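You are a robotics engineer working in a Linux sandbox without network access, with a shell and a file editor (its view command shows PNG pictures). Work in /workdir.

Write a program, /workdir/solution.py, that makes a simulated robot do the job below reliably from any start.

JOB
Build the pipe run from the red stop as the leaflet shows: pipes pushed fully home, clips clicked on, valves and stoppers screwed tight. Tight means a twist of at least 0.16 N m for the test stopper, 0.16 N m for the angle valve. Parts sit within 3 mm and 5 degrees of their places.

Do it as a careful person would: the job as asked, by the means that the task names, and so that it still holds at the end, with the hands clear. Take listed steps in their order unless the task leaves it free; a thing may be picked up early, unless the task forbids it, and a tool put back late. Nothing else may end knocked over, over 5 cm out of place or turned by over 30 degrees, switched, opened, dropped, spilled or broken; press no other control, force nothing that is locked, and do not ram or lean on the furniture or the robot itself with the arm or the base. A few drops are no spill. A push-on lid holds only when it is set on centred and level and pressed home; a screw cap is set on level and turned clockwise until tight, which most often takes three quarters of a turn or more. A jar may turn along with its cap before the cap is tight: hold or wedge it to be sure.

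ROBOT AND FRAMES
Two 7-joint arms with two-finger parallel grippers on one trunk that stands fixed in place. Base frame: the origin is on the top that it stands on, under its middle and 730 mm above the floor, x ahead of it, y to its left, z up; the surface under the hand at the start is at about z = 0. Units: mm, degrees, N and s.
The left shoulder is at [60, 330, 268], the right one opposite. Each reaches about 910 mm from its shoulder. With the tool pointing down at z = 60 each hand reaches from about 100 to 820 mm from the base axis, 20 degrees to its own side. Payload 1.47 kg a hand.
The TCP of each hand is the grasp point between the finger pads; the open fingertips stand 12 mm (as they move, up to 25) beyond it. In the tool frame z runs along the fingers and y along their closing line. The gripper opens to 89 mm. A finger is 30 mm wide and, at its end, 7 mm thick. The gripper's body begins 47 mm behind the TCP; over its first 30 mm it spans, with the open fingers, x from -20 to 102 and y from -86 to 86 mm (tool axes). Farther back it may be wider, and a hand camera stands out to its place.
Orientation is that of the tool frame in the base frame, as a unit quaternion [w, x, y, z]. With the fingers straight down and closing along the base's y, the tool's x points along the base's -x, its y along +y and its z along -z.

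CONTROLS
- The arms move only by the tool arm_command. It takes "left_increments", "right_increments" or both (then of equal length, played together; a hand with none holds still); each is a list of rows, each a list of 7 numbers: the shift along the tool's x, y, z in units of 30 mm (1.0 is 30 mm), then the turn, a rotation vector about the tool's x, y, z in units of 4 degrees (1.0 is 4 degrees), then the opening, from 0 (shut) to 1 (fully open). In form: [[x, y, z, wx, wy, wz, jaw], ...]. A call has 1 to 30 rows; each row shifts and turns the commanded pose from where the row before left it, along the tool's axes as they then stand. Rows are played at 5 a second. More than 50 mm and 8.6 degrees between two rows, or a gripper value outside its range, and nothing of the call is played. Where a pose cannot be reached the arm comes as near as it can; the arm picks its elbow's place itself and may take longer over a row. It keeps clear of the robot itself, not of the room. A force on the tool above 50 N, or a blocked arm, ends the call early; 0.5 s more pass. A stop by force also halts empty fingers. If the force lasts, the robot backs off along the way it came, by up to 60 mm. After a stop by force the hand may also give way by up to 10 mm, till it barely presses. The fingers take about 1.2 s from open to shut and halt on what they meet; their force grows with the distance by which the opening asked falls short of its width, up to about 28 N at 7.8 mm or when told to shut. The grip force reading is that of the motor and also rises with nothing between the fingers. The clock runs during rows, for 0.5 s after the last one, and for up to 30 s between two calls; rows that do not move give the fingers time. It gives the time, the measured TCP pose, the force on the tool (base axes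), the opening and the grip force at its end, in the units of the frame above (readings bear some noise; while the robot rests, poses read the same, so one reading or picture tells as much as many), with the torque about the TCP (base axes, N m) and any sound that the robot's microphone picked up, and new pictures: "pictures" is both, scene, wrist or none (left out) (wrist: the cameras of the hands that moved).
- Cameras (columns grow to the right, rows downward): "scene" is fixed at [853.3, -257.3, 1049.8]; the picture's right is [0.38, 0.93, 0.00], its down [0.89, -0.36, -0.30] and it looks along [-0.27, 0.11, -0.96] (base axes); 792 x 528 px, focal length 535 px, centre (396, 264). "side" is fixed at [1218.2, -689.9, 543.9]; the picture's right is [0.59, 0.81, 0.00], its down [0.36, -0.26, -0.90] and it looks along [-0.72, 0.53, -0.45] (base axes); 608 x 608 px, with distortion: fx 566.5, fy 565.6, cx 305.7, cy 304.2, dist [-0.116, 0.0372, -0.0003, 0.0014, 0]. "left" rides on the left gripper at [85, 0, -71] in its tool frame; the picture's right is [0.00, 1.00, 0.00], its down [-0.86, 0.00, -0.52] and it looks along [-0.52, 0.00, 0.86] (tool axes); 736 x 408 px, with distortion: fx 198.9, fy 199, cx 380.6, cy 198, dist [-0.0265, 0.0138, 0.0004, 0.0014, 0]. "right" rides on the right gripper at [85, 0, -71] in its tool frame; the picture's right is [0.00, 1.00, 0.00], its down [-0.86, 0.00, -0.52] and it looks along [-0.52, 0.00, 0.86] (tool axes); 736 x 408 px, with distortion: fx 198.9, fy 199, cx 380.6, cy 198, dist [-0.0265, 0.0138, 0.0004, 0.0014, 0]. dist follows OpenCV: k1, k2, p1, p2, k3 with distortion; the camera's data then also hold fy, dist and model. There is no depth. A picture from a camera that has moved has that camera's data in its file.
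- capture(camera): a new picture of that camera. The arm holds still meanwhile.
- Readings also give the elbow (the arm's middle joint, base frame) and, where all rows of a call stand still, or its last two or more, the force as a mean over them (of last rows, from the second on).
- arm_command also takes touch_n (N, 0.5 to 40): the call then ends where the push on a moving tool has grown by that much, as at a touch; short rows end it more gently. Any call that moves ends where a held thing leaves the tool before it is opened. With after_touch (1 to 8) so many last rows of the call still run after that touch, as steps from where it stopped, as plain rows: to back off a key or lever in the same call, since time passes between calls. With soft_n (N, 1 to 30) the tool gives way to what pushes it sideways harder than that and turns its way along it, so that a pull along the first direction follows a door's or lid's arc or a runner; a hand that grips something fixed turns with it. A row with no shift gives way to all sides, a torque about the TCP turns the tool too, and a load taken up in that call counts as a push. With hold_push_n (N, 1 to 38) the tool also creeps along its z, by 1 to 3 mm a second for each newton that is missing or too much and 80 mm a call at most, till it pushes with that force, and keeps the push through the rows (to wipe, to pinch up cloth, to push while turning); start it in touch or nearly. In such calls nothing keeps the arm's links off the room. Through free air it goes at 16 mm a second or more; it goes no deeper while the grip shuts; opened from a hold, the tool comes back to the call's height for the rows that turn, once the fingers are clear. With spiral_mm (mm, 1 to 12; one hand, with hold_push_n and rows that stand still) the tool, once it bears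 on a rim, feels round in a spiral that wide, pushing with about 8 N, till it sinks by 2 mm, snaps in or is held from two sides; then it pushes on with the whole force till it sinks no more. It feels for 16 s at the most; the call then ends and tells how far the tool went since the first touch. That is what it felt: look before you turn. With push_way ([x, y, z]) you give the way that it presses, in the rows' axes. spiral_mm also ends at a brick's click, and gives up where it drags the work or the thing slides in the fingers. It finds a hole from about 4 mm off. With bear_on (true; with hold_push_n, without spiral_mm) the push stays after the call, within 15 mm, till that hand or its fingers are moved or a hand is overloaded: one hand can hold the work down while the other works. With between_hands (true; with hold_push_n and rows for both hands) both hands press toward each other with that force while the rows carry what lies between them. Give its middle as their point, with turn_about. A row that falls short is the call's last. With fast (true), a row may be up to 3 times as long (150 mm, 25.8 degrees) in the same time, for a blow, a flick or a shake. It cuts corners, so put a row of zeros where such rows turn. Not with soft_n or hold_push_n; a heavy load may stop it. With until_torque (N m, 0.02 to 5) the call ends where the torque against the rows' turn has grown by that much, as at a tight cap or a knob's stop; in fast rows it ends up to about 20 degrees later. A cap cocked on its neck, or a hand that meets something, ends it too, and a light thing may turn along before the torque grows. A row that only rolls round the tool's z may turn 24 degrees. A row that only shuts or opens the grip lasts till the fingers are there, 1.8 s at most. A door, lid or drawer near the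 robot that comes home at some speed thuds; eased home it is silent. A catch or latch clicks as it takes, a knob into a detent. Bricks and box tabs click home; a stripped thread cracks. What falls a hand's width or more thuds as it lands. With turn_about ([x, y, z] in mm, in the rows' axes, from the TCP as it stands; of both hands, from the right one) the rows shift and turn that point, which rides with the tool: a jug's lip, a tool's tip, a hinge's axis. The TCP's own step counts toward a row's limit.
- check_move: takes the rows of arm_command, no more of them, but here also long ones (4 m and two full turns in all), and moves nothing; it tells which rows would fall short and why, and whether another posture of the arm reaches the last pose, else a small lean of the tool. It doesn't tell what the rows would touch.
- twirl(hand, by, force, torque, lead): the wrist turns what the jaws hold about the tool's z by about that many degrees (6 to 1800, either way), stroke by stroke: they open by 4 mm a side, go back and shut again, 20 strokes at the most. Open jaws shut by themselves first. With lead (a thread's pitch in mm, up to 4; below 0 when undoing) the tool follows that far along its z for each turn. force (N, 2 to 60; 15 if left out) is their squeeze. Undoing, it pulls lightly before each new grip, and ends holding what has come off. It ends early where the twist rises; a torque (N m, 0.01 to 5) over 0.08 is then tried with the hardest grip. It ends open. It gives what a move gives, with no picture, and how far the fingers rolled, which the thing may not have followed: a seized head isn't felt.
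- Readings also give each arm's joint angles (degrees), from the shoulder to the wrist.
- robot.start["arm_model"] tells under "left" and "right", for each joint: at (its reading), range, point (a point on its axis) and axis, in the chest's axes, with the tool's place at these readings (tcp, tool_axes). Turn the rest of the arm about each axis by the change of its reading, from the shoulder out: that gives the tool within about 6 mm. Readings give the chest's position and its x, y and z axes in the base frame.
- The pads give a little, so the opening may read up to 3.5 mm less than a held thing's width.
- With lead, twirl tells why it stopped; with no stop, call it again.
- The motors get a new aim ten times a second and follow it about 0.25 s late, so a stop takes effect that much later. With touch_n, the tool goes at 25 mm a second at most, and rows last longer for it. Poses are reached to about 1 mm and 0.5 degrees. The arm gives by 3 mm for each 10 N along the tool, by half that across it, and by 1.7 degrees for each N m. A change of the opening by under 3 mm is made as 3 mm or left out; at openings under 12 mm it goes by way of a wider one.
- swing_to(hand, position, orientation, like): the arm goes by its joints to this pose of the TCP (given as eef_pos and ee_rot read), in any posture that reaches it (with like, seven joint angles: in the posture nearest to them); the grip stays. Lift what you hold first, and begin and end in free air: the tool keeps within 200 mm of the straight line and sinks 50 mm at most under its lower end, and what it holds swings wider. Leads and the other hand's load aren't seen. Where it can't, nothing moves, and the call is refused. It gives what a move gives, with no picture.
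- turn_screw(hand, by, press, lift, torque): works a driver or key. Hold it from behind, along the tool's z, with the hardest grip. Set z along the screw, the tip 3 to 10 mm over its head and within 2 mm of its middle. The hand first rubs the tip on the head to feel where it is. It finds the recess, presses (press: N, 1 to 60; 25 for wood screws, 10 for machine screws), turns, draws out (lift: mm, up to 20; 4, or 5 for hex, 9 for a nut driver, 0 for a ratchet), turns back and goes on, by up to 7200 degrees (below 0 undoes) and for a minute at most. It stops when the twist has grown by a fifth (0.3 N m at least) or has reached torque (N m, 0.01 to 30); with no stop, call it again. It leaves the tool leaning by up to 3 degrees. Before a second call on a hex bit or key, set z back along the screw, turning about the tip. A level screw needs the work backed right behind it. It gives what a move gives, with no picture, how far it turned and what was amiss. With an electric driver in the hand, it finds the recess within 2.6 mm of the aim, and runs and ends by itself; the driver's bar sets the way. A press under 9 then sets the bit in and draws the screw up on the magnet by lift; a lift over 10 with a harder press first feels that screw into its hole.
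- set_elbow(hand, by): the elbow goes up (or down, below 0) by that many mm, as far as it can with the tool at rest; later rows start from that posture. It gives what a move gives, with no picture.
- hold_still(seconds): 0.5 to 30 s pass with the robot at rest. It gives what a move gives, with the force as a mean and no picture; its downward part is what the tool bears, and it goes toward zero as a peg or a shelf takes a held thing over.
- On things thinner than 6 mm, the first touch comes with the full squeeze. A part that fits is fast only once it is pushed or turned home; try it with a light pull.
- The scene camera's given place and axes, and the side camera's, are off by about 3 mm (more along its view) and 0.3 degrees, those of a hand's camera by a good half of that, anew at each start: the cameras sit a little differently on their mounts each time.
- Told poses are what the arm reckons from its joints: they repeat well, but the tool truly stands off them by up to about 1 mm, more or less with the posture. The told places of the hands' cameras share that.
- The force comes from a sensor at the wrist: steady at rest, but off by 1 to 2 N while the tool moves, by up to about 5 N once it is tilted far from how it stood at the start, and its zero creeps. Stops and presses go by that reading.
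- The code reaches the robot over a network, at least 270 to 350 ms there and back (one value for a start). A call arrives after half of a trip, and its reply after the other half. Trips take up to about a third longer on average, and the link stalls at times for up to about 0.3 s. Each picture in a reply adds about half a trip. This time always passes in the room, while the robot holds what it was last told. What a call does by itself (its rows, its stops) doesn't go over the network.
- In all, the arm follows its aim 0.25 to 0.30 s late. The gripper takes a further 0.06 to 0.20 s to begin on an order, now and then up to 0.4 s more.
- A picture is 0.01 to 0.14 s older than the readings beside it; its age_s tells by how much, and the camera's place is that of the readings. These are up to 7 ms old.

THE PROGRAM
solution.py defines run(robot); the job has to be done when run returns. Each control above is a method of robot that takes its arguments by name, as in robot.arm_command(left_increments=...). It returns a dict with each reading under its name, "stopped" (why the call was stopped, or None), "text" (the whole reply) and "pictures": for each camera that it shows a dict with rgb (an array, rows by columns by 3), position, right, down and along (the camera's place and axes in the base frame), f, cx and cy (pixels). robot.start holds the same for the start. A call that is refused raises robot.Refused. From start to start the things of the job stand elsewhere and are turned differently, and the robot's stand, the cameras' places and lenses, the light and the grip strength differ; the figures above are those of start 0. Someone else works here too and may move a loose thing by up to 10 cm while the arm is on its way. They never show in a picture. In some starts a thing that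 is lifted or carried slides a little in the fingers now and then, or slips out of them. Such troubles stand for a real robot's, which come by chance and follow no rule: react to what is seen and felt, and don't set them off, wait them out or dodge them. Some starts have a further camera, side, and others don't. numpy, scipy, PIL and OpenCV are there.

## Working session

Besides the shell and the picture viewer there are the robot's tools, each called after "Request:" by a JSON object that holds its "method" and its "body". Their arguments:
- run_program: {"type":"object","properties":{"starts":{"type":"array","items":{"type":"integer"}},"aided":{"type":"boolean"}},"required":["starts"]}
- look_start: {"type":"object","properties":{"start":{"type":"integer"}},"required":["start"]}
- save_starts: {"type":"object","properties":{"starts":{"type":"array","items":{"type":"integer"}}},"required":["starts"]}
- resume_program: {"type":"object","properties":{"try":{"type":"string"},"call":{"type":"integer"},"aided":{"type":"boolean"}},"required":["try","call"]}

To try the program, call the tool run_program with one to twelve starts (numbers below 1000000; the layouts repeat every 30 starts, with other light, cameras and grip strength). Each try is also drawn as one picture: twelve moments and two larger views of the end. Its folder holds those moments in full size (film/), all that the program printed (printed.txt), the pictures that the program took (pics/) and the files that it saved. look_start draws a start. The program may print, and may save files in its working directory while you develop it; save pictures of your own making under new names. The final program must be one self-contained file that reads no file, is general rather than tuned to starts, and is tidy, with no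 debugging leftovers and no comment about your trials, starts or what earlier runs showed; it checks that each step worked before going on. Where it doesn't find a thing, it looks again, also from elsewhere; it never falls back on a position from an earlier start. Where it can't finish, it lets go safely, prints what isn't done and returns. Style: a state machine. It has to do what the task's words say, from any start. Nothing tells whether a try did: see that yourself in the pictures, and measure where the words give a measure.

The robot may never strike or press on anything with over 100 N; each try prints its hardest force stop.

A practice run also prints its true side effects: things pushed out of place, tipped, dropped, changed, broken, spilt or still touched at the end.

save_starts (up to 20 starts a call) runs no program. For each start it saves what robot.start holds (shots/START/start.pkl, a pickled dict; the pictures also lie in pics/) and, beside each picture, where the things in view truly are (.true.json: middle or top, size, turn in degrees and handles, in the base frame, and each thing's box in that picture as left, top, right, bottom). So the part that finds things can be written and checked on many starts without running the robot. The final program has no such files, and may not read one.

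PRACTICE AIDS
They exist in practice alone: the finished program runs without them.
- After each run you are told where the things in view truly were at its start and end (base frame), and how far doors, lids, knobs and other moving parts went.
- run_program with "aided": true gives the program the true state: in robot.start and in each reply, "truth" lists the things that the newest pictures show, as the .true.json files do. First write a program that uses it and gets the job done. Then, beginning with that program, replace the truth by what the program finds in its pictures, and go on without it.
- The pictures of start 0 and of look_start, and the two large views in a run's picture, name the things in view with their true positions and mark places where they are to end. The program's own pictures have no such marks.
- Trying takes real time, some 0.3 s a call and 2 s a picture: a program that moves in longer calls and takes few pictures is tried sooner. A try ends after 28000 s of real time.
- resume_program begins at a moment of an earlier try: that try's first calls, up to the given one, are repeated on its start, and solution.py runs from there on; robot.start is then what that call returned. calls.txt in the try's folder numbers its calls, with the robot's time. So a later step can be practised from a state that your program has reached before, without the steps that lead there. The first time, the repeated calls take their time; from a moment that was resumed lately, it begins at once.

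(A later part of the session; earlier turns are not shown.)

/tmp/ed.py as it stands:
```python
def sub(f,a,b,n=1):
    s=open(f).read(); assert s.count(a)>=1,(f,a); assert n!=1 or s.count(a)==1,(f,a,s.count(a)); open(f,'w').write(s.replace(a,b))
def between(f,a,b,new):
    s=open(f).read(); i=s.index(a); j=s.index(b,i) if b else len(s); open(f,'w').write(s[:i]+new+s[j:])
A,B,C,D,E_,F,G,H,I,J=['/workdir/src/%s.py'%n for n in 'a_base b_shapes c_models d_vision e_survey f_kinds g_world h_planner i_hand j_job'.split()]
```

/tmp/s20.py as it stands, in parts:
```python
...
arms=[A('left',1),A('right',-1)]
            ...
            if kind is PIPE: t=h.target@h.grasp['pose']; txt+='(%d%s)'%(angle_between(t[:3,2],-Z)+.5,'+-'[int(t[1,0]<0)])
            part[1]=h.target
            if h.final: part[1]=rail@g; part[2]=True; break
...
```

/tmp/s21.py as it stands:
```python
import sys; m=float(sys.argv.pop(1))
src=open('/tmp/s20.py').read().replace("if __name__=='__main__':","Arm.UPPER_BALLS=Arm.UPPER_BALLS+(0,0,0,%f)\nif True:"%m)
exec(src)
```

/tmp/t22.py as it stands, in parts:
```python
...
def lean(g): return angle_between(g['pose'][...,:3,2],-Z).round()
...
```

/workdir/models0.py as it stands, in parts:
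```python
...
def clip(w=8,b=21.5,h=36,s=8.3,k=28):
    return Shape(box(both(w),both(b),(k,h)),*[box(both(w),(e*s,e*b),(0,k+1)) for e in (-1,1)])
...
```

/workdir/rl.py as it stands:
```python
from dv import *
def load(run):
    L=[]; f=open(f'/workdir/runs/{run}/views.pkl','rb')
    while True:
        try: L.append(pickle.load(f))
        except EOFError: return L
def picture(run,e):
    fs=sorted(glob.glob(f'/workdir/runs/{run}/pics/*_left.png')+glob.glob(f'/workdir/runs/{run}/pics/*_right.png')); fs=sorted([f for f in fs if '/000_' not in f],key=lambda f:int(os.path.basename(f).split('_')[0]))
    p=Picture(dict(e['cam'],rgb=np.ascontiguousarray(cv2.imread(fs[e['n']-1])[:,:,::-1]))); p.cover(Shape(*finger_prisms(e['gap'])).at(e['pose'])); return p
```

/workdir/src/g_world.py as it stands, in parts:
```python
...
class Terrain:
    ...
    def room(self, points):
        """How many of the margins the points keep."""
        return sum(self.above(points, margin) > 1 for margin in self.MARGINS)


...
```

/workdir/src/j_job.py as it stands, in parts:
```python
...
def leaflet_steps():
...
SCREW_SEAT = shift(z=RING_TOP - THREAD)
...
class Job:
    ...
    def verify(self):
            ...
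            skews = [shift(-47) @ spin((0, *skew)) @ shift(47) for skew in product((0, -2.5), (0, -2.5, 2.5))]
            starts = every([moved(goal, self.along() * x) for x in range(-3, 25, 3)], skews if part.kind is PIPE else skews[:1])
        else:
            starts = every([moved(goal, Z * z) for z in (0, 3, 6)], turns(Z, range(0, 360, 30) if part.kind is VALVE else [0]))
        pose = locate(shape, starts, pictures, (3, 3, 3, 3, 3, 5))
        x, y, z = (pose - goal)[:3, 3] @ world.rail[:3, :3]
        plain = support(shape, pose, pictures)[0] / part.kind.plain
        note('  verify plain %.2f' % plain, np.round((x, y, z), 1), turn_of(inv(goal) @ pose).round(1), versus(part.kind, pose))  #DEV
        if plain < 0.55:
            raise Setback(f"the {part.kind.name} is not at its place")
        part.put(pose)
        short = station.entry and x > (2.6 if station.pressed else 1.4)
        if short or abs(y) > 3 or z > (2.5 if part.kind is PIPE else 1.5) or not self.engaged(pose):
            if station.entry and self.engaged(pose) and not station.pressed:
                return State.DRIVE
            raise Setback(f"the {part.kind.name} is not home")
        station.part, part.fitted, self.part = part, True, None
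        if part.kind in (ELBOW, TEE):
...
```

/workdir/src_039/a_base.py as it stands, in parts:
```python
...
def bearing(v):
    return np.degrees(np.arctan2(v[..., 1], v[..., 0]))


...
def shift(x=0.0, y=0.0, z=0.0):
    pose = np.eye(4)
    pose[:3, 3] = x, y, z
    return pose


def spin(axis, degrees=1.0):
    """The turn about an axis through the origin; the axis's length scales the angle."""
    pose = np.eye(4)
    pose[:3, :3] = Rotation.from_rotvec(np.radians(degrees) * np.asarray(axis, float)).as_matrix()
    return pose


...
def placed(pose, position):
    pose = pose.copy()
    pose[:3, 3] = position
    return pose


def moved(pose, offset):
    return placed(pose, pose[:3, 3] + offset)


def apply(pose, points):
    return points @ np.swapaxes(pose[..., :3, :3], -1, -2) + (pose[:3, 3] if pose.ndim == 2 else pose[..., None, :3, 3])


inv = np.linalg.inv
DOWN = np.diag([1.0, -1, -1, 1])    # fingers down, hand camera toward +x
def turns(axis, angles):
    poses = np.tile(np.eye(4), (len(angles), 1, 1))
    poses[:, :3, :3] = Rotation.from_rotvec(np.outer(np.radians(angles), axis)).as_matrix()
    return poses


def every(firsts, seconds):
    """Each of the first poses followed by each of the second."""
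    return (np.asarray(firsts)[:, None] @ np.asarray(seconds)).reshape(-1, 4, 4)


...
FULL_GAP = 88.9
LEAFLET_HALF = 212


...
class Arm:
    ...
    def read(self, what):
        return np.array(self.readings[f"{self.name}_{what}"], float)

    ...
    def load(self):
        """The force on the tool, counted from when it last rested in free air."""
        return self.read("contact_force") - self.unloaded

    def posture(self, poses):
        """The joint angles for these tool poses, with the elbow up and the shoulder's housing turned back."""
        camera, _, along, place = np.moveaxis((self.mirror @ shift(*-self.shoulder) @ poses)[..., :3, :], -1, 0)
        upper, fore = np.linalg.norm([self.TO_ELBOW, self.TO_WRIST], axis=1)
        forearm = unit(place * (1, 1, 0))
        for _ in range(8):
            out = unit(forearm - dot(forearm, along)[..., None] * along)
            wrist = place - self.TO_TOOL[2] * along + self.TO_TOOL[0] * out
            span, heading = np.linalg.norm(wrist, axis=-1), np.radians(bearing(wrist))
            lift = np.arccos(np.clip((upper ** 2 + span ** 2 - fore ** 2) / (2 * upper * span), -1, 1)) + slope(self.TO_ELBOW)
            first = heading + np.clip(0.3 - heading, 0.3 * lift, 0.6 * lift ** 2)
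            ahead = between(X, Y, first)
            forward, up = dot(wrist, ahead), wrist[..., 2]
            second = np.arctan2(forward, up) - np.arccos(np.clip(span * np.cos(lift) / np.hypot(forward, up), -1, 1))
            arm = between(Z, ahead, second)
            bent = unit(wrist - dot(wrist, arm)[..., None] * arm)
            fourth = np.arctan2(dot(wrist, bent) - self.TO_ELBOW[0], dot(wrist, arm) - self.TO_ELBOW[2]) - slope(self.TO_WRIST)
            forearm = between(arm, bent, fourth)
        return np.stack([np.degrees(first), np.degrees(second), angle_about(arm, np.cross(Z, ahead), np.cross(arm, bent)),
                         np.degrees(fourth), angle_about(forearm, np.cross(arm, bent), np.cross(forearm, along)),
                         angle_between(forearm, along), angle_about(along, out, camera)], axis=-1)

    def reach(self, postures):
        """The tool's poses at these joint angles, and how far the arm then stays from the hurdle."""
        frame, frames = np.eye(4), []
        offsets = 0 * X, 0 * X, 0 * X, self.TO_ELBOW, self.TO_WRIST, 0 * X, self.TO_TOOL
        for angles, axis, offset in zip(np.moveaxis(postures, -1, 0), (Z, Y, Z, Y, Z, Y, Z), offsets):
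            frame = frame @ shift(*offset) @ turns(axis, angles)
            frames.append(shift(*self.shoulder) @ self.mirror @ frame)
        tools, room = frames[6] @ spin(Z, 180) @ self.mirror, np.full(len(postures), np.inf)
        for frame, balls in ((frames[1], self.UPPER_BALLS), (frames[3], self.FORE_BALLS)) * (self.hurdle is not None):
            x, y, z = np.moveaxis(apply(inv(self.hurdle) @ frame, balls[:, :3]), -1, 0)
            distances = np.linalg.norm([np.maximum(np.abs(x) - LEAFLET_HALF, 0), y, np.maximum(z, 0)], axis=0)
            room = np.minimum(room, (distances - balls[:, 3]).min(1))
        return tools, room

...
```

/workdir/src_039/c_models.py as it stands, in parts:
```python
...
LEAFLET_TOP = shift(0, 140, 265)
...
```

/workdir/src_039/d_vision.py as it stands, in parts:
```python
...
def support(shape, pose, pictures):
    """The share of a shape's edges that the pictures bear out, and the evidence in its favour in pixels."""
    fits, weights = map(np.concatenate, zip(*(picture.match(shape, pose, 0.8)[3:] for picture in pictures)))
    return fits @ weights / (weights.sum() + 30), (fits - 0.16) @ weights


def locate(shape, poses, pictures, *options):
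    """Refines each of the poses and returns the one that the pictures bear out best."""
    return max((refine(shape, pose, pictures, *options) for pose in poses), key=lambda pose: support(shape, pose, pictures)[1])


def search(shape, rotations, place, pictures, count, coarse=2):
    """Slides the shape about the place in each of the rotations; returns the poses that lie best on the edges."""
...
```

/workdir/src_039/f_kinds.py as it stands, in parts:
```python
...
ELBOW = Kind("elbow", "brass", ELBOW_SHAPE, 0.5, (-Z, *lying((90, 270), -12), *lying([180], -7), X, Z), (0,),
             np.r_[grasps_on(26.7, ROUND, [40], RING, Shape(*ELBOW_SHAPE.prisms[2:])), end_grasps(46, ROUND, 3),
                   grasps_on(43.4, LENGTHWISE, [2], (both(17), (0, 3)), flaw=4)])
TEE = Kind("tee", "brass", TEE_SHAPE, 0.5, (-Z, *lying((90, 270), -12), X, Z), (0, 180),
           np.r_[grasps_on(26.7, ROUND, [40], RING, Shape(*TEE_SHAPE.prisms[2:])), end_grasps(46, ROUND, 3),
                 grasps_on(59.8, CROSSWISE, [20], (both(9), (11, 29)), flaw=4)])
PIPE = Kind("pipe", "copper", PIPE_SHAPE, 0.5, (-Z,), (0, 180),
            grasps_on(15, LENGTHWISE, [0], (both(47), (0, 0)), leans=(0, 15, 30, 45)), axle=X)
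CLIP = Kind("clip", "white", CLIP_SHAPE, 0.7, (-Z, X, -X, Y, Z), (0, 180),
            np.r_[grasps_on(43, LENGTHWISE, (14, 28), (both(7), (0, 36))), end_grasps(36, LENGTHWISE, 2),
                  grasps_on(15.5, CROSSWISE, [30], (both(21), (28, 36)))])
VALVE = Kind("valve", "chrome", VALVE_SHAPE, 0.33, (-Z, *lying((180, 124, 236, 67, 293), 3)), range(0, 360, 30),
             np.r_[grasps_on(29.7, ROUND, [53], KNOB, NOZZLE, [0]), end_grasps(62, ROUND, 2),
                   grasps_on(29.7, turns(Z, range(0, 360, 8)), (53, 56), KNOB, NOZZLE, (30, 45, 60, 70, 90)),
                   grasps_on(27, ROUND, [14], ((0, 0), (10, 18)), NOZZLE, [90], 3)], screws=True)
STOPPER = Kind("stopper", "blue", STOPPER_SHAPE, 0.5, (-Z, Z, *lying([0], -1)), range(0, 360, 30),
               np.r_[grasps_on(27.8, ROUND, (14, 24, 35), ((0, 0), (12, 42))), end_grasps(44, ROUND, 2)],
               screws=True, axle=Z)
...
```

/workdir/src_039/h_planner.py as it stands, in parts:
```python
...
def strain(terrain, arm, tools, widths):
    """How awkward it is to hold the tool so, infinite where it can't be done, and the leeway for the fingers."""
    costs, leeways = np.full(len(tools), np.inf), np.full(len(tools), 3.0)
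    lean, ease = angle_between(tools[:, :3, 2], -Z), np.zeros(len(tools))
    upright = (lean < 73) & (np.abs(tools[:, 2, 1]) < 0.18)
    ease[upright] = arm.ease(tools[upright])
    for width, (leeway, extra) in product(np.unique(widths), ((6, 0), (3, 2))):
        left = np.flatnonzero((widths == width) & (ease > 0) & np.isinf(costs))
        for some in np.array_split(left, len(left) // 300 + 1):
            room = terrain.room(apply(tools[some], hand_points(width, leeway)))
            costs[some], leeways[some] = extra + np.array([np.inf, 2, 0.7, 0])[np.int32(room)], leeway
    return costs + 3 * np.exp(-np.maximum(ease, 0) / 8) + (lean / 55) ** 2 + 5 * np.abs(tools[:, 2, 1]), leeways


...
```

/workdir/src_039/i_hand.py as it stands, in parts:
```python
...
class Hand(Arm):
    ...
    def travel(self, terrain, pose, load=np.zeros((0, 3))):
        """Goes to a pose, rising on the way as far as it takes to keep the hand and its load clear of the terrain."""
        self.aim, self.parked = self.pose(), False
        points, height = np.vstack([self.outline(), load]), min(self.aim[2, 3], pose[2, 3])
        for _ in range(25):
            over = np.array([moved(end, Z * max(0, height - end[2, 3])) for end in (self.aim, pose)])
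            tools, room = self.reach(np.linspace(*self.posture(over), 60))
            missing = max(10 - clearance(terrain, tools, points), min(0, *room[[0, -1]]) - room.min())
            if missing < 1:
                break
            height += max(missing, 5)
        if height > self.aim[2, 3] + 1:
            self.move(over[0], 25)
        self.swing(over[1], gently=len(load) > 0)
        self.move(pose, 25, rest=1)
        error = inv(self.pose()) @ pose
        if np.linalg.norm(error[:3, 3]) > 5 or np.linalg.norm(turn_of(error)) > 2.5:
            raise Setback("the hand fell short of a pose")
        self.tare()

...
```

```bash
cd /workdir; export OMP_NUM_THREADS=1 OPENBLAS_NUM_THREADS=1; cat > /tmp/lean2.py <<'E'
import sys,re; sys.path.insert(0,'/tmp')
from s20 import *
ALL=pickle.load(open('/tmp/lean.pkl','rb'))
def balls(a,H_,J):
    f=shift(*a.shoulder)@a.mirror@spin(Z,J[0])@spin(Y,J[1])
    x,y,z=apply(inv(H_)@f,a.UPPER_BALLS[:,:3]).T
    d=np.linalg.norm([np.maximum(np.abs(x)-LEAFLET_HALF,0),y,np.maximum(z,0)],axis=0)-a.UPPER_BALLS[:,3]
    k=d.argmin(); e=apply(inv(f)@H_,np.array([np.clip(x[k],-212,212),0,min(z[k],0)]))
    return d.round(0),'x %.0f'%x[k],'edge in link',e.round()
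for d,n,H_,rows in ALL:
    a=arms[n=='right']; a.hurdle=H_; room=a.reach(rows[:,:7])[1]; hit=rows[:,7]>0
    for k in np.flatnonzero(hit):
        if k==0 or not hit[k-1]: print('HIT ',d.split('/')[-1],n,rows[k,:4],rows[k,7],*balls(a,H_,rows[k]))
    seen=set()
    for k in np.argsort(room):
        if room[k]>16: break
        key=int(rows[k,8]//60)
        if not hit[max(0,k-1):k+2].any() and key not in seen: seen.add(key); print('free',d.split('/')[-1],n,rows[k,:4],*balls(a,H_,rows[k]))
E
python /tmp/lean2.py | sort; for m in 0 10; do python /tmp/s21.py $m 5 23 24 27 > /tmp/m$m.txt & done; wait; cat /tmp/m0.txt /tmp/m10.txt
```

```text
HIT  037_start0 right [ 12.  61. -17.  55.] 5.0 [75. 43. 19.  7. 23. 69.] x -186 edge in link [ 70.  59. 120.]
HIT  037_start10 right [  4.  56. -18.  64.] 6.0 [59. 29. 11.  8. 35. 83.] x -168 edge in link [ 71.  61. 100.]
HIT  037_start24 left [ 21.  57. -12.  77.] 4.0 [64. 33. 14.  8. 37. 90.] x 222 edge in link [ 72.  60. 105.]
HIT  037_start24 left [ 22.  59. -14.  72.] 13.0 [65. 34. 13.  5. 32. 85.] x 220 edge in link [ 68.  58. 108.]
HIT  037_start3 left [ 40.  62. -18.  73.] 8.0 [62. 32. 13.  5. 21. 69.] x 197 edge in link [ 61.  30. 109.]
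HIT  039_start102 left [ 39.  64. -18.  68.] 5.0 [85. 58. 37. 20. 16. 53.] x 143 edge in link [ 70.  22. 136.]
HIT  039_start104 left [ 25.  55. -17.  67.] 9.0 [ 46.  17.   3.   6.  49. 107.] x 244 edge in link [65. 75. 88.]
HIT  039_start104 left [ 29.  54. -10.  86.] 4.0 [ 51.  23.   8.   9.  47. 103.] x 244 edge in link [70. 67. 91.]
HIT  039_start115 right [ 36.  60. -18.  76.] 10.0 [68. 37. 15.  6. 26. 78.] x -216 edge in link [ 66.  41. 109.]
free 037_start0 right [ 12.  58. -18.  52.] [75. 44. 23. 12. 30. 76.] x -187 edge in link [ 76.  58. 116.]
free 037_start0 right [ 12.  60. -17.  54.] [75. 43. 20.  8. 25. 72.] x -186 edge in link [ 72.  59. 118.]
free 037_start10 right [ 41.  66. -18.  62.] [103.  74.  51.  30.  15.  41.] x -118 edge in link [ 70.  14. 150.]
free 037_start10 right [ 41.  69. -18.  59.] [103.  73.  49.  26.   7.  33.] x -116 edge in link [ 63.  16. 155.]
free 037_start22 left [ 62.  67. -19.  62.] [139. 115.  96.  77.  46.  34.] x 104 edge in link [ 87. -19. 198.]
free 037_start24 left [  8.  50. -34. 104.] [ 47.  22.  12.  18.  63. 120.] x 237 edge in link [73. 87. 83.]
free 037_start24 left [ 21.  55. -13.  78.] [64. 34. 16. 12. 41. 94.] x 222 edge in link [ 75.  60. 102.]
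free 037_start24 right [ 42.  64. -19.  64.] [96. 62. 36. 16. 17. 57.] x -236 edge in link [ 71.  41. 139.]
free 037_start26 left [ 17.  49. -17.  78.] [ 44.  19.  10.  18.  62. 120.] x 242 edge in link [73. 82. 79.]
free 037_start3 left [  3. -32. -30. 125.] [ 15.  43.  73. 105. 163. 227.] x 238 edge in link [ 65.  85. -44.]
free 037_start3 left [  3. -32. -31. 125.] [ 15.  43.  73. 105. 163. 227.] x 238 edge in link [ 65.  85. -44.]
free 037_start3 left [ 19.  48. -17.  80.] [ 36.  12.   5.  15.  58. 116.] x 225 edge in link [68. 60. 72.]
free 037_start3 left [ 20.  44. -19.  78.] [ 37.  16.  11.  22.  64. 121.] x 227 edge in link [74. 59. 67.]
free 037_start3 left [ 24.  47. -16.  79.] [ 43.  19.  11.  18.  57. 113.] x 224 edge in link [73. 51. 74.]
free 037_start3 left [ 26.  48. -18.  78.] [ 45.  21.  12.  17.  54. 110.] x 224 edge in link [73. 48. 76.]
free 037_start5 left [ 58.  71. -19.  59.] [142. 110.  84.  62.  27.  17.] x 162 edge in link [ 72.  -5. 199.]
free 037_start5 right [ 16.  44. -22.  88.] [ 35.  15.  12.  25.  74. 134.] x -249 edge in link [72. 89. 66.]
free 037_start5 right [ 44.  59. -19.  67.] [71. 40. 20. 11. 28. 74.] x -220 edge in link [ 68.  32. 108.]
free 039_start104 left [ 16.  41. -18.  84.] [ 34.  16.  16.  30.  80. 140.] x 253 edge in link [75. 91. 61.]
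free 039_start104 left [ 25.  51. -18.  66.] [ 46.  20.   8.  13.  56. 113.] x 246 edge in link [71. 75. 84.]
free 039_start104 left [ 30.  52. -11.  87.] [ 52.  25.  11.  13.  50. 105.] x 245 edge in link [74. 65. 90.]
free 039_start104 left [10. 33. 13. 95.] [ 27.  16.  23.  42.  96. 157.] x 260 edge in link [ 74. 101.  45.]
free 039_start105 left [ 27.  57. -15.  65.] [74. 43. 23. 13. 35. 84.] x 228 edge in link [ 77.  54. 113.]
free 039_start105 right [ 41.  69. -19.  59.] [132.  97.  69.  43.  15.  27.] x -215 edge in link [ 69.   9. 171.]
free 039_start107 left [ 84.  49. -18.  78.] [163. 143. 130. 121. 108. 115.] x 237 edge in link [104. -91. 115.]
free 039_start108 right [ 34.  57. -14.  65.] [76. 45. 25. 15. 39. 88.] x -245 edge in link [ 79.  66. 116.]
free 039_start113 left [ 16.  48. -26.  83.] [ 36.  12.   5.  15.  59. 118.] x 225 edge in link [69. 65. 72.]
free 039_start113 left [ 33.  56. -13.  79.] [57. 29. 13. 10. 36. 89.] x 203 edge in link [69. 40. 97.]
free 039_start113 left [ 36.  56. -20.  74.] [61. 33. 17. 12. 35. 86.] x 202 edge in link [ 71.  35. 100.]
free 039_start113 left [ 37.  55. -19.  80.] [62. 35. 19. 15. 37. 87.] x 202 edge in link [73. 33. 99.]
free 039_start113 right [ 81.  69. -57.  71.] [166. 140. 119. 103.  74.  53.] x -150 edge in link [ 83. -73. 207.]
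free 039_start115 left [ 27.  60. -18.  72.] [79. 47. 24. 12. 34. 83.] x 240 edge in link [ 74.  71. 122.]
free 039_start115 left [ 27.  60. -19.  72.] [79. 47. 24. 12. 34. 83.] x 240 edge in link [ 74.  71. 122.]
free 039_start115 left [ 31.  61. -13.  63.] [84. 51. 27. 12. 28. 75.] x 235 edge in link [ 74.  60. 128.]
free 039_start115 left [ 31.  61. -13.  63.] [84. 51. 27. 12. 28. 75.] x 235 edge in link [ 74.  60. 128.]
free 039_start115 right [ 32.  54. -16.  69.] [63. 34. 17. 13. 41. 93.] x -222 edge in link [76. 50. 99.]
free 039_start115 right [ 37.  58. -18.  77.] [69. 39. 19. 10. 31. 81.] x -217 edge in link [ 71.  39. 107.]
free 039_start117 left [  4.  45. -26.  78.] [ 30.  16.  19.  37.  94. 156.] x 273 edge in link [ 59. 123.  55.]
free 039_start117 left [  4.  50. -24.  80.] [ 30.  13.  15.  32.  89. 151.] x 273 edge in link [ 54. 123.  60.]
free 039_start117 left [ 35.  56. -15.  56.] [69. 39. 20. 13. 40. 92.] x 242 edge in link [ 77.  64. 108.]
5  e:R6 p:L4(15+) t:R3 p:L4(15+) t:L3 p:L4(15+) e:R2 c:R21<36>L c:L13L c:L12L v:R22nR v:L12L s:R21RR s:L12L 28s
23  e:L3 p:L4(15+) t:R2 p:L5(15+) t:L3 p:L4(15+) e:L3 c:L20L c:L22R c:L13L v:L15R v:L14L s:R22<44>LR s:L13L 26s
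24  e:R3 p:L4(15+) t:R3 p:L4(15+) t:L3 p:L4(15+) e:L3 c:L6 c:L8 c:L20LL v:R14R v:L13L s:R19LR s:L28RL 35s
27  e:R3 p:L5(15+) t:R3 p:L4(15+) t:L3 p:L4(15+) e:R3 c:R20R c:L13R c:R6 v:R22RR v:L28LL s:L13R s:L23RL 32s
5  e:R6 p:L4(15+) t:R3 p:L4(15+) t:L3 p:L4(15+) e:R2 c:R22<36>L c:L13L c:L12L v:R26<62>RR v:L12L s:R26RR s:L12L 27s
23  e:L3 p:L4(15+) t:R2 p:L5(15+) t:L3 p:L4(15+) e:L3 c:L20L c:x[clear clip]L4xFAIL(283 -146) c:L20L v:L15R v:L15L s:R22<44>RR s:L14L 26s
24  e:R3 p:L4(15+) t:R3 p:L4(15+) t:L3 p:L4(15+) e:L3 c:L11L c:L8 c:L20LL v:R14R v:L13L s:R19LR s:L28LL 28s
27  e:R3 p:L5(15+) t:R3 p:L4(15+) t:L3 p:L4(15+) e:R3 c:R20R c:L13R c:R6 v:R22RR v:x[clear stopper]L7xFAIL(355 -153) s:L14R s:R13L 16s
```

```bash
cd /workdir; export OMP_NUM_THREADS=1 OPENBLAS_NUM_THREADS=1; cat > /tmp/sw.py <<'E'
import sys,re,inspect; sys.path.insert(0,'/tmp')
from s20 import *
src=open('/workdir/src/a_base.py').read(); i=src.index('    def posture'); j=src.index('    def reach')
import textwrap
code=textwrap.dedent(src[i:j]).replace("(self, poses)","(self, poses, k)").replace("np.clip(0.3 - heading, 0.3 * lift, 0.6 * lift ** 2)","k*lift")
exec(code)
for s,a,pts in ((27,arms[0],[(688,335),(700,280),(700,200)]),(23,arms[0],[(681,363),(643,437),(698,370)]),(5,arms[1],[(719,-270),(700,-300)]),(14,arms[0],[(700,92)]),(12,arms[0],[(636,256)])):
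    a.hurdle=LF[s]@LEAFLET_TOP; print(s,a.hurdle[:3,3].round(),round(bearing(a.hurdle[:3,0])))
    for p in pts:
        T=placed(spin(Z,bearing(np.array(p)-a.shoulder[:2]))@DOWN,(*p,35))[None]
        J=a.posture(T); print(' ',p,J[0,:4].round(),a.reach(J)[1].round(),end=' | ')
        for k in (-.9,-.75,-.6,-.3,0,.3,.6,.75,.9):
            J=posture(a,T,k); print('%.1f:%d(%d,%d,%d)'%(k,a.reach(J)[1][0],*J[0,:3]),end=' ')
        print()
E
python /tmp/sw.py
```

```text
27 [150.  50. 265.] 98
  (688, 335) [ 17.  46. -23.  86.] [-2.] | -0.9:-46(-42,68,66) -0.8:-45(-36,57,51) -0.6:-40(-29,51,39) -0.3:-29(-15,45,19) 0.0:-18(0,43,0) 0.3:-4(14,45,-19) 0.6:1(28,51,-39) 0.8:1(35,57,-51) 0.9:-9(41,68,-66) 
  (700, 280) [ 18.  48. -19.  81.] [-3.] | -0.9:-44(-35,69,66) -0.8:-39(-29,60,51) -0.6:-33(-22,54,39) -0.3:-28(-9,48,19) 0.0:-16(4,46,0) 0.3:-3(18,48,-19) 0.6:1(31,54,-39) 0.8:0(38,60,-51) 0.9:-9(44,69,-66) 
  (700, 200) [ 25.  51. -19.  77.] [-1.] | -0.9:-36(-25,70,65) -0.8:-37(-20,61,50) -0.6:-35(-14,56,39) -0.3:-24(-1,50,18) 0.0:-9(11,48,0) 0.3:0(24,50,-18) 0.6:5(37,56,-39) 0.8:2(43,61,-50) 0.9:-4(48,70,-65) 
23 [156.  31. 265.] 95
  (681, 363) [ 17.  46. -26.  88.] [8.] | -0.9:-20(-46,67,66) -0.8:-21(-39,57,51) -0.6:-19(-32,50,39) -0.3:-13(-18,44,19) 0.0:-4(-3,42,0) 0.3:6(12,44,-19) 0.6:11(26,50,-39) 0.8:8(33,57,-51) 0.9:-2(40,67,-66) 
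  (643, 437) [ 17.  43. -33.  96.] [12.] | -0.9:-13(-58,64,67) -0.8:-18(-51,52,52) -0.6:-21(-43,46,40) -0.3:-15(-27,39,19) 0.0:-6(-10,37,0) 0.3:6(6,39,-19) 0.6:12(22,46,-40) 0.8:13(30,52,-52) 0.9:0(37,64,-67) 
  (698, 370) [ 17.  50. -28.  82.] [3.] | -0.9:-21(-43,69,66) -0.8:-21(-37,59,51) -0.6:-18(-31,53,39) -0.3:-14(-17,47,19) 0.0:-7(-3,45,0) 0.3:0(10,47,-19) 0.6:4(24,53,-39) 0.8:0(30,59,-51) 0.9:-10(36,69,-66) 
5 [148.  -7. 265.] 83
  (719, -270) [ 18.  52. -19.  74.] [-1.] | -0.9:-10(-30,71,65) -0.8:-9(-24,63,50) -0.6:-7(-19,58,38) -0.3:-6(-7,52,18) 0.0:-3(5,50,0) 0.3:-1(17,52,-18) 0.6:-1(29,58,-38) 0.8:-8(35,63,-50) 0.9:-19(40,71,-65) 
  (700, -300) [ 17.  48. -20.  82.] [4.] | -0.9:-8(-37,69,66) -0.8:-10(-31,59,51) -0.6:-9(-24,54,39) -0.3:-4(-11,47,19) 0.0:-1(2,46,0) 0.3:4(16,47,-19) 0.6:4(30,54,-39) 0.8:-1(36,59,-51) 0.9:-13(42,69,-66) 
14 [159.   6. 265.] 98
  (700, 92) [ 31.  58. -18.  64.] [3.] | -0.9:-9(-10,74,65) -0.8:-8(-5,67,50) -0.6:-6(0,62,38) -0.3:-4(9,57,18) 0.0:0(20,55,0) 0.3:3(31,57,-18) 0.6:1(41,62,-38) 0.8:0(46,67,-50) 0.9:-12(50,74,-65) 
12 [169.  82. 265.] 93
  (636, 256) [ 25.  37. -20. 101.] [44.] | -0.9:-31(-42,62,67) -0.8:-21(-35,50,52) -0.6:-11(-27,44,41) -0.3:8(-10,37,20) 0.0:27(7,35,0) 0.3:43(24,37,-20) 0.6:54(41,44,-41) 0.8:54(49,50,-52) 0.9:34(57,62,-67) 
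```

```bash
cd /workdir; export OMP_NUM_THREADS=1 OPENBLAS_NUM_THREADS=1; python - <<'E'
import sys; sys.path.insert(0,'/tmp')
from ed import *
sub(H,"""    return costs + 3 * np.exp(""","""    close = np.isfinite(costs) & (ease < BERTH)
    if close.any():
        costs[close] += 0.9 * np.maximum(BERTH - arm.reach(arm.posture(tools[close]))[1], 0)
    return costs + 3 * np.exp(""")
sub(A,"LEAFLET_HALF = 212\n","LEAFLET_HALF, BERTH = 212, 22       # half the leaflet's width, and the room that the arm should leave it\n")
sub(I,"min(0, *room[[0, -1]])","min(BERTH / 2, *room[[0, -1]])")
E
cat >> /tmp/s20.py <<'E'
E
sed -i "s/^            part\[1\]=h.target$/            r=min(h.arm.reach(h.arm.posture(np.array([part[1],h.target])@h.grasp['pose']))[1]); txt+='{%d}'%r if r<18 else ''\n            part[1]=h.target/" /tmp/s20.py
(timeout 570 python /tmp/s20.py $(seq 0 14) > /tmp/m20a.txt 2>&1 &  timeout 570 python /tmp/s20.py $(seq 15 29) > /tmp/m20b.txt 2>&1; wait); cat /tmp/m20a.txt /tmp/m20b.txt
```

```text
0  e:R3 p:L5(30+) t:R2 p:L4(15+) t:L2 p:L4(15+) e:R3 c:R19R c:R20RR c:R5 v:R16R v:L14L s:R20RR s:L19RL 39s
1  e:R4 p:L4(15+) t:R2 p:L4(15+) t:L3 p:L4(15+) e:L3 c:R22RR c:L13L c:L7 v:R14R v:L13L s:R23<44>RR s:L12L 25s
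2  e:R6 p:L5(30+) t:R3 p:L4(15+) t:L2 p:L4(15+) e:R3 c:R20R c:R13L c:L27n<36>R v:R22RR v:L13L s:R21RR s:R11L 35s
3  e:R3 p:x[clear clip]R2(0-)L(15+) t:R3 p:L4(15+) t:L3 p:L4(15+) e:L3 c:R14R c:R7 c:L19L v:R22RR v:L29<62>LL s:R13R s:R12L 28s
4  e:L3 p:L4(15+) t:R3 p:L4(15+) t:L3 p:L4(15+) e:L2 c:R14L c:L14L c:L19L v:R13R v:L15L s:R12R s:L23<44>LL 27s
5  e:R6 p:L4(15+) t:R3 p:L4(15+) t:L3 p:L4(15+) e:R2 c:R21<36>L c:L15L c:L12L v:R25<62>RR v:L12L s:R33{9}RR s:L12L 37s
6  e:R3 p:L4(15+) t:R2 p:L4(15+) t:L3 p:L4(15+) e:R2 c:R4 c:R19L c:L14L v:R13R v:L14L s:R13R s:L13L 17s
7  e:R3 p:L4(15+) t:R2 p:L4(15+) t:L2 p:L4(15+) e:R6 c:R9n c:L19L c:L12L v:R14R v:L14L s:R12R s:L23RL 28s
8  e:L3 p:L4(15+) t:R3 p:L4(15+) t:L2 p:L4(15+) e:R3 c:R5 c:L13L c:L15R v:L22LR v:L14L s:R13R s:L20RL 33s
9  e:R4 p:L4(15+) t:R7 p:L4(15+) t:L3 p:L4(15+) e:L7 c:R6 c:R5 c:L7 v:R13R v:L23RL s:R14R s:L12L 18s
10  e:L3 p:L4(15+) t:R2 p:L4(15+) t:L2 p:L4(15+) e:R4 c:R6 c:R5 c:R12R v:R13R v:L13L s:R22RR s:L13L 26s
11  e:L3 p:L4(15+) t:R3 p:L4(15+) t:L6 p:L4(15+) e:L6 c:R11R c:L12L c:L19L v:R16R v:L13L s:R13R s:L20LL 29s
12  e:L3 p:L4(15+) t:R2 p:L4(15+) t:L3 p:L4(15+) e:L3 c:R19LL c:L12L c:L14L v:R15R v:L13L s:R20RR s:L16nL 29s
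13  e:L2 p:L4(15+) t:R2 p:L4(15+) t:L3 p:L4(15+) e:L13R c:R4 c:R19L c:L20LL v:R14R v:L14L s:L13R s:L20nL 20s
14  e:R3 p:L4(15+) t:R3 p:L4(15+) t:L3 p:L4(15+) e:L3 c:R21RR c:L15L c:L20RL v:R12R v:L15L s:R12R s:L24<44>LL 33s
15  e:R3 p:L4(15+) t:R2 p:L4(15+) t:L3 p:L4(15+) e:R2 c:R7 c:R8 c:R20LL v:R13R v:L15L s:R13R s:L20RL 28s
16  e:R6 p:L4(15+) t:R2 p:L4(15+) t:L3 p:L4(15+) e:R2 c:R12R c:R20L c:L7 v:R22RR v:L18nL s:R13R s:L14L 23s
17  e:L8 p:L4(15+) t:R2 p:L4(15+) t:L3 p:L4(15+) e:R3 c:R12R c:R11R c:L7 v:R13R v:L22RL s:R22RR s:L13L 28s
18  e:R3 p:L4(15+) t:R3 p:L4(15+) t:L3 p:L4(15+) e:L4 c:R6 c:R7 c:L6 v:R15R v:L14L s:R13R s:L13L 11s
19  e:L2 p:L4(15+) t:R6 p:L4(15+) t:L3 p:L4(15+) e:L5 c:L5 c:R6 c:L7 v:R14R v:x[clear stopper]L2LLL s:R13R s:L12L 17s
20  e:R3 p:L4(15+) t:R2 p:L4(15+) t:L3 p:L4(15+) e:R3 c:R19L c:L12L c:R14L v:R16R v:L14L s:R12R s:L12L 16s
21  e:L2 p:L4(15+) t:R2 p:L4(15+) t:L2 p:L4(15+) e:L3 c:R7n c:L6 c:L7 v:R13R v:L13L s:R12R s:L13L 13s
22  e:L3 p:L4(15+) t:R2 p:L4(15+) t:L3 p:L4(15+) e:L3 c:R19RR c:R8 c:R8 v:R22RR v:L14L s:R13R s:L20LL 31s
23  e:L3 p:L4(15+) t:R2 p:L5(15+) t:L3 p:L4(15+) e:L3 c:L20LL c:L36{7}RR c:L17{17}L v:L16R v:L15L s:R22<44>LR s:L14L 33s
24  e:R3 p:L4(15+) t:R3 p:L4(15+) t:L3 p:L4(15+) e:L3 c:L11L c:L8 c:L20L v:R14R v:L13L s:R19LR s:L39LLL 73s
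25  e:R3 p:L4(15+) t:R2 p:L4(15+) t:L2 p:L4(15+) e:R5 c:R24<36>LL c:R19L c:L19L v:R25<62>LR v:R24<62>LL s:R15R s:L12L 35s
26  e:L2 p:L4(15+) t:R3 p:x[clear clip]L3(0+)L(15+) t:L7 p:L4(15+) e:L3 c:L18RL c:L20LR c:L7 v:L13R v:L29LL s:R13R s:L13L 29s
27  e:R3 p:L5(15+) t:R3 p:L4(15+) t:L3 p:L4(15+) e:R3 c:R20R c:L14R c:R6 v:R22RR v:L49{0}LL s:L15R s:L34<44>{15}RL 37s
28  e:L3 p:L4(15+) t:R2 p:L4(15+) t:L6 p:L4(15+) e:L3 c:R13R c:R19L c:L23<36>L v:R13R v:L17L s:L17L s:L13L 20s
29  e:R3 p:L4(15+) t:R3 p:L4(15+) t:L2 p:L4(15+) e:R4 c:L6 c:L9 c:L5 v:R23{13}R v:L13L s:R20RR s:L13L 27s
```

```bash
cd /workdir; export OMP_NUM_THREADS=1 OPENBLAS_NUM_THREADS=1; cat > /tmp/fp.py <<'E'
import sys,re; sys.path.insert(0,'/tmp')
from s20 import *
from rl import load,picture
import collections
S=leaflet_steps(); names={s.name:s for s in S}; D=collections.defaultdict(list)
for run in sys.argv[1:]:
    V=load(run); st=None
    for l in open(f'/workdir/runs/{run}/log.txt'):
        if l.startswith('VERIFY'): st=names[l[7:].split(' @')[0]]
        m=re.search(r'verify plain ([\d.]+).*#(\d+) at \[(.*?)\]',l)
        if m and st.kind in (PIPE,TEE,ELBOW):
            n=int(m[2]); pics=[picture(run,e) for e in V[n-3:n]]; mid=np.array(list(map(float,m[3].split())))
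            P=placed(spin(Z,90)@st.place,0); P=placed(P,mid-apply(P,st.kind.shape.middle)); k=S.index(st)
            rail=P@inv(st.place)
            tests=[(CLIP,moved(P@shift(z=-20),0*X))] if st.kind is PIPE else [(VALVE if st.kind is TEE else STOPPER,P@SCREW_SEAT)]
            if k<6: tests.append((S[k+1].kind,rail@S[k+1].place))
            for kind,goal in tests:
                starts=every([moved(goal,Z*z) for z in (0,3,6)],turns(Z,range(0,360,30) if kind is VALVE else [0])) if kind in (CLIP,VALVE,STOPPER) else [moved(goal,Y*x) for x in range(-3,25,3)]
                pose=locate(kind.shape,starts,pics,(3,3,3,3,3,5)); D[kind.name].append(support(kind.shape,pose,pics)[0]/kind.plain)
for k,v in D.items(): print(k,np.sort(v).round(2)[::-1][:12],len(v))
E
python /tmp/fp.py 039_start101 039_start102 039_start105 039_start106 039_start107 > /tmp/fp1.txt & python /tmp/fp.py 039_start108 039_start111 039_start113 039_start115 039_start117; wait; cat /tmp/fp1.txt; grep -A4 "^VERIFY clip" runs/039*/log.txt | grep -o "start[0-9]*\|verify plain [0-9.]*" | paste -s | sed 's/start[0-9]*\t\(start[0-9]*\t\)*/\n&/g' | awk '{print $1,$NF}' | sort -k2 | head -8
```

```text
stopper [0.24 0.22 0.22 0.21 0.21 0.2  0.19 0.19 0.18 0.18] 10
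pipe [0.32 0.32 0.32 0.31 0.31 0.29 0.28 0.26 0.26 0.25 0.25 0.24] 15
clip [0.26 0.26 0.24 0.21 0.21 0.21 0.2  0.2  0.19 0.19 0.18 0.18] 15
tee [0.32 0.31 0.3  0.3  0.3  0.3  0.28 0.27 0.27 0.25] 10
valve [0.28 0.28 0.26 0.24 0.24 0.24 0.23 0.23 0.22 0.2 ] 10
elbow [0.25 0.24 0.24 0.23 0.22] 5
stopper [0.24 0.22 0.22 0.2  0.2  0.19 0.18 0.18 0.17 0.17 0.16] 11
pipe [0.45 0.41 0.34 0.34 0.32 0.31 0.3  0.29 0.29 0.28 0.28 0.26] 16
clip [0.21 0.21 0.21 0.19 0.19 0.19 0.19 0.19 0.18 0.18 0.18 0.16] 15
tee [0.33 0.33 0.32 0.31 0.3  0.29 0.28 0.28 0.27 0.26] 10
valve [0.28 0.28 0.27 0.26 0.25 0.23 0.23 0.23 0.23 0.22] 10
elbow [0.25 0.24 0.23 0.22 0.21] 5
 
start102 0.60
start113 0.62
start101 0.67
start105 0.68
start106 0.68
start102 0.69
start113 0.69
```

```bash
cd /workdir; export OMP_NUM_THREADS=1 OPENBLAS_NUM_THREADS=1; python - <<'E'
import sys; sys.path.insert(0,'/tmp')
from ed import *
sub(J,"        if plain < 0.55:\n","        if plain < (0.65 if part.kind is PIPE else 0.45):\n")
E
./mk
```

```text
(no output)
```

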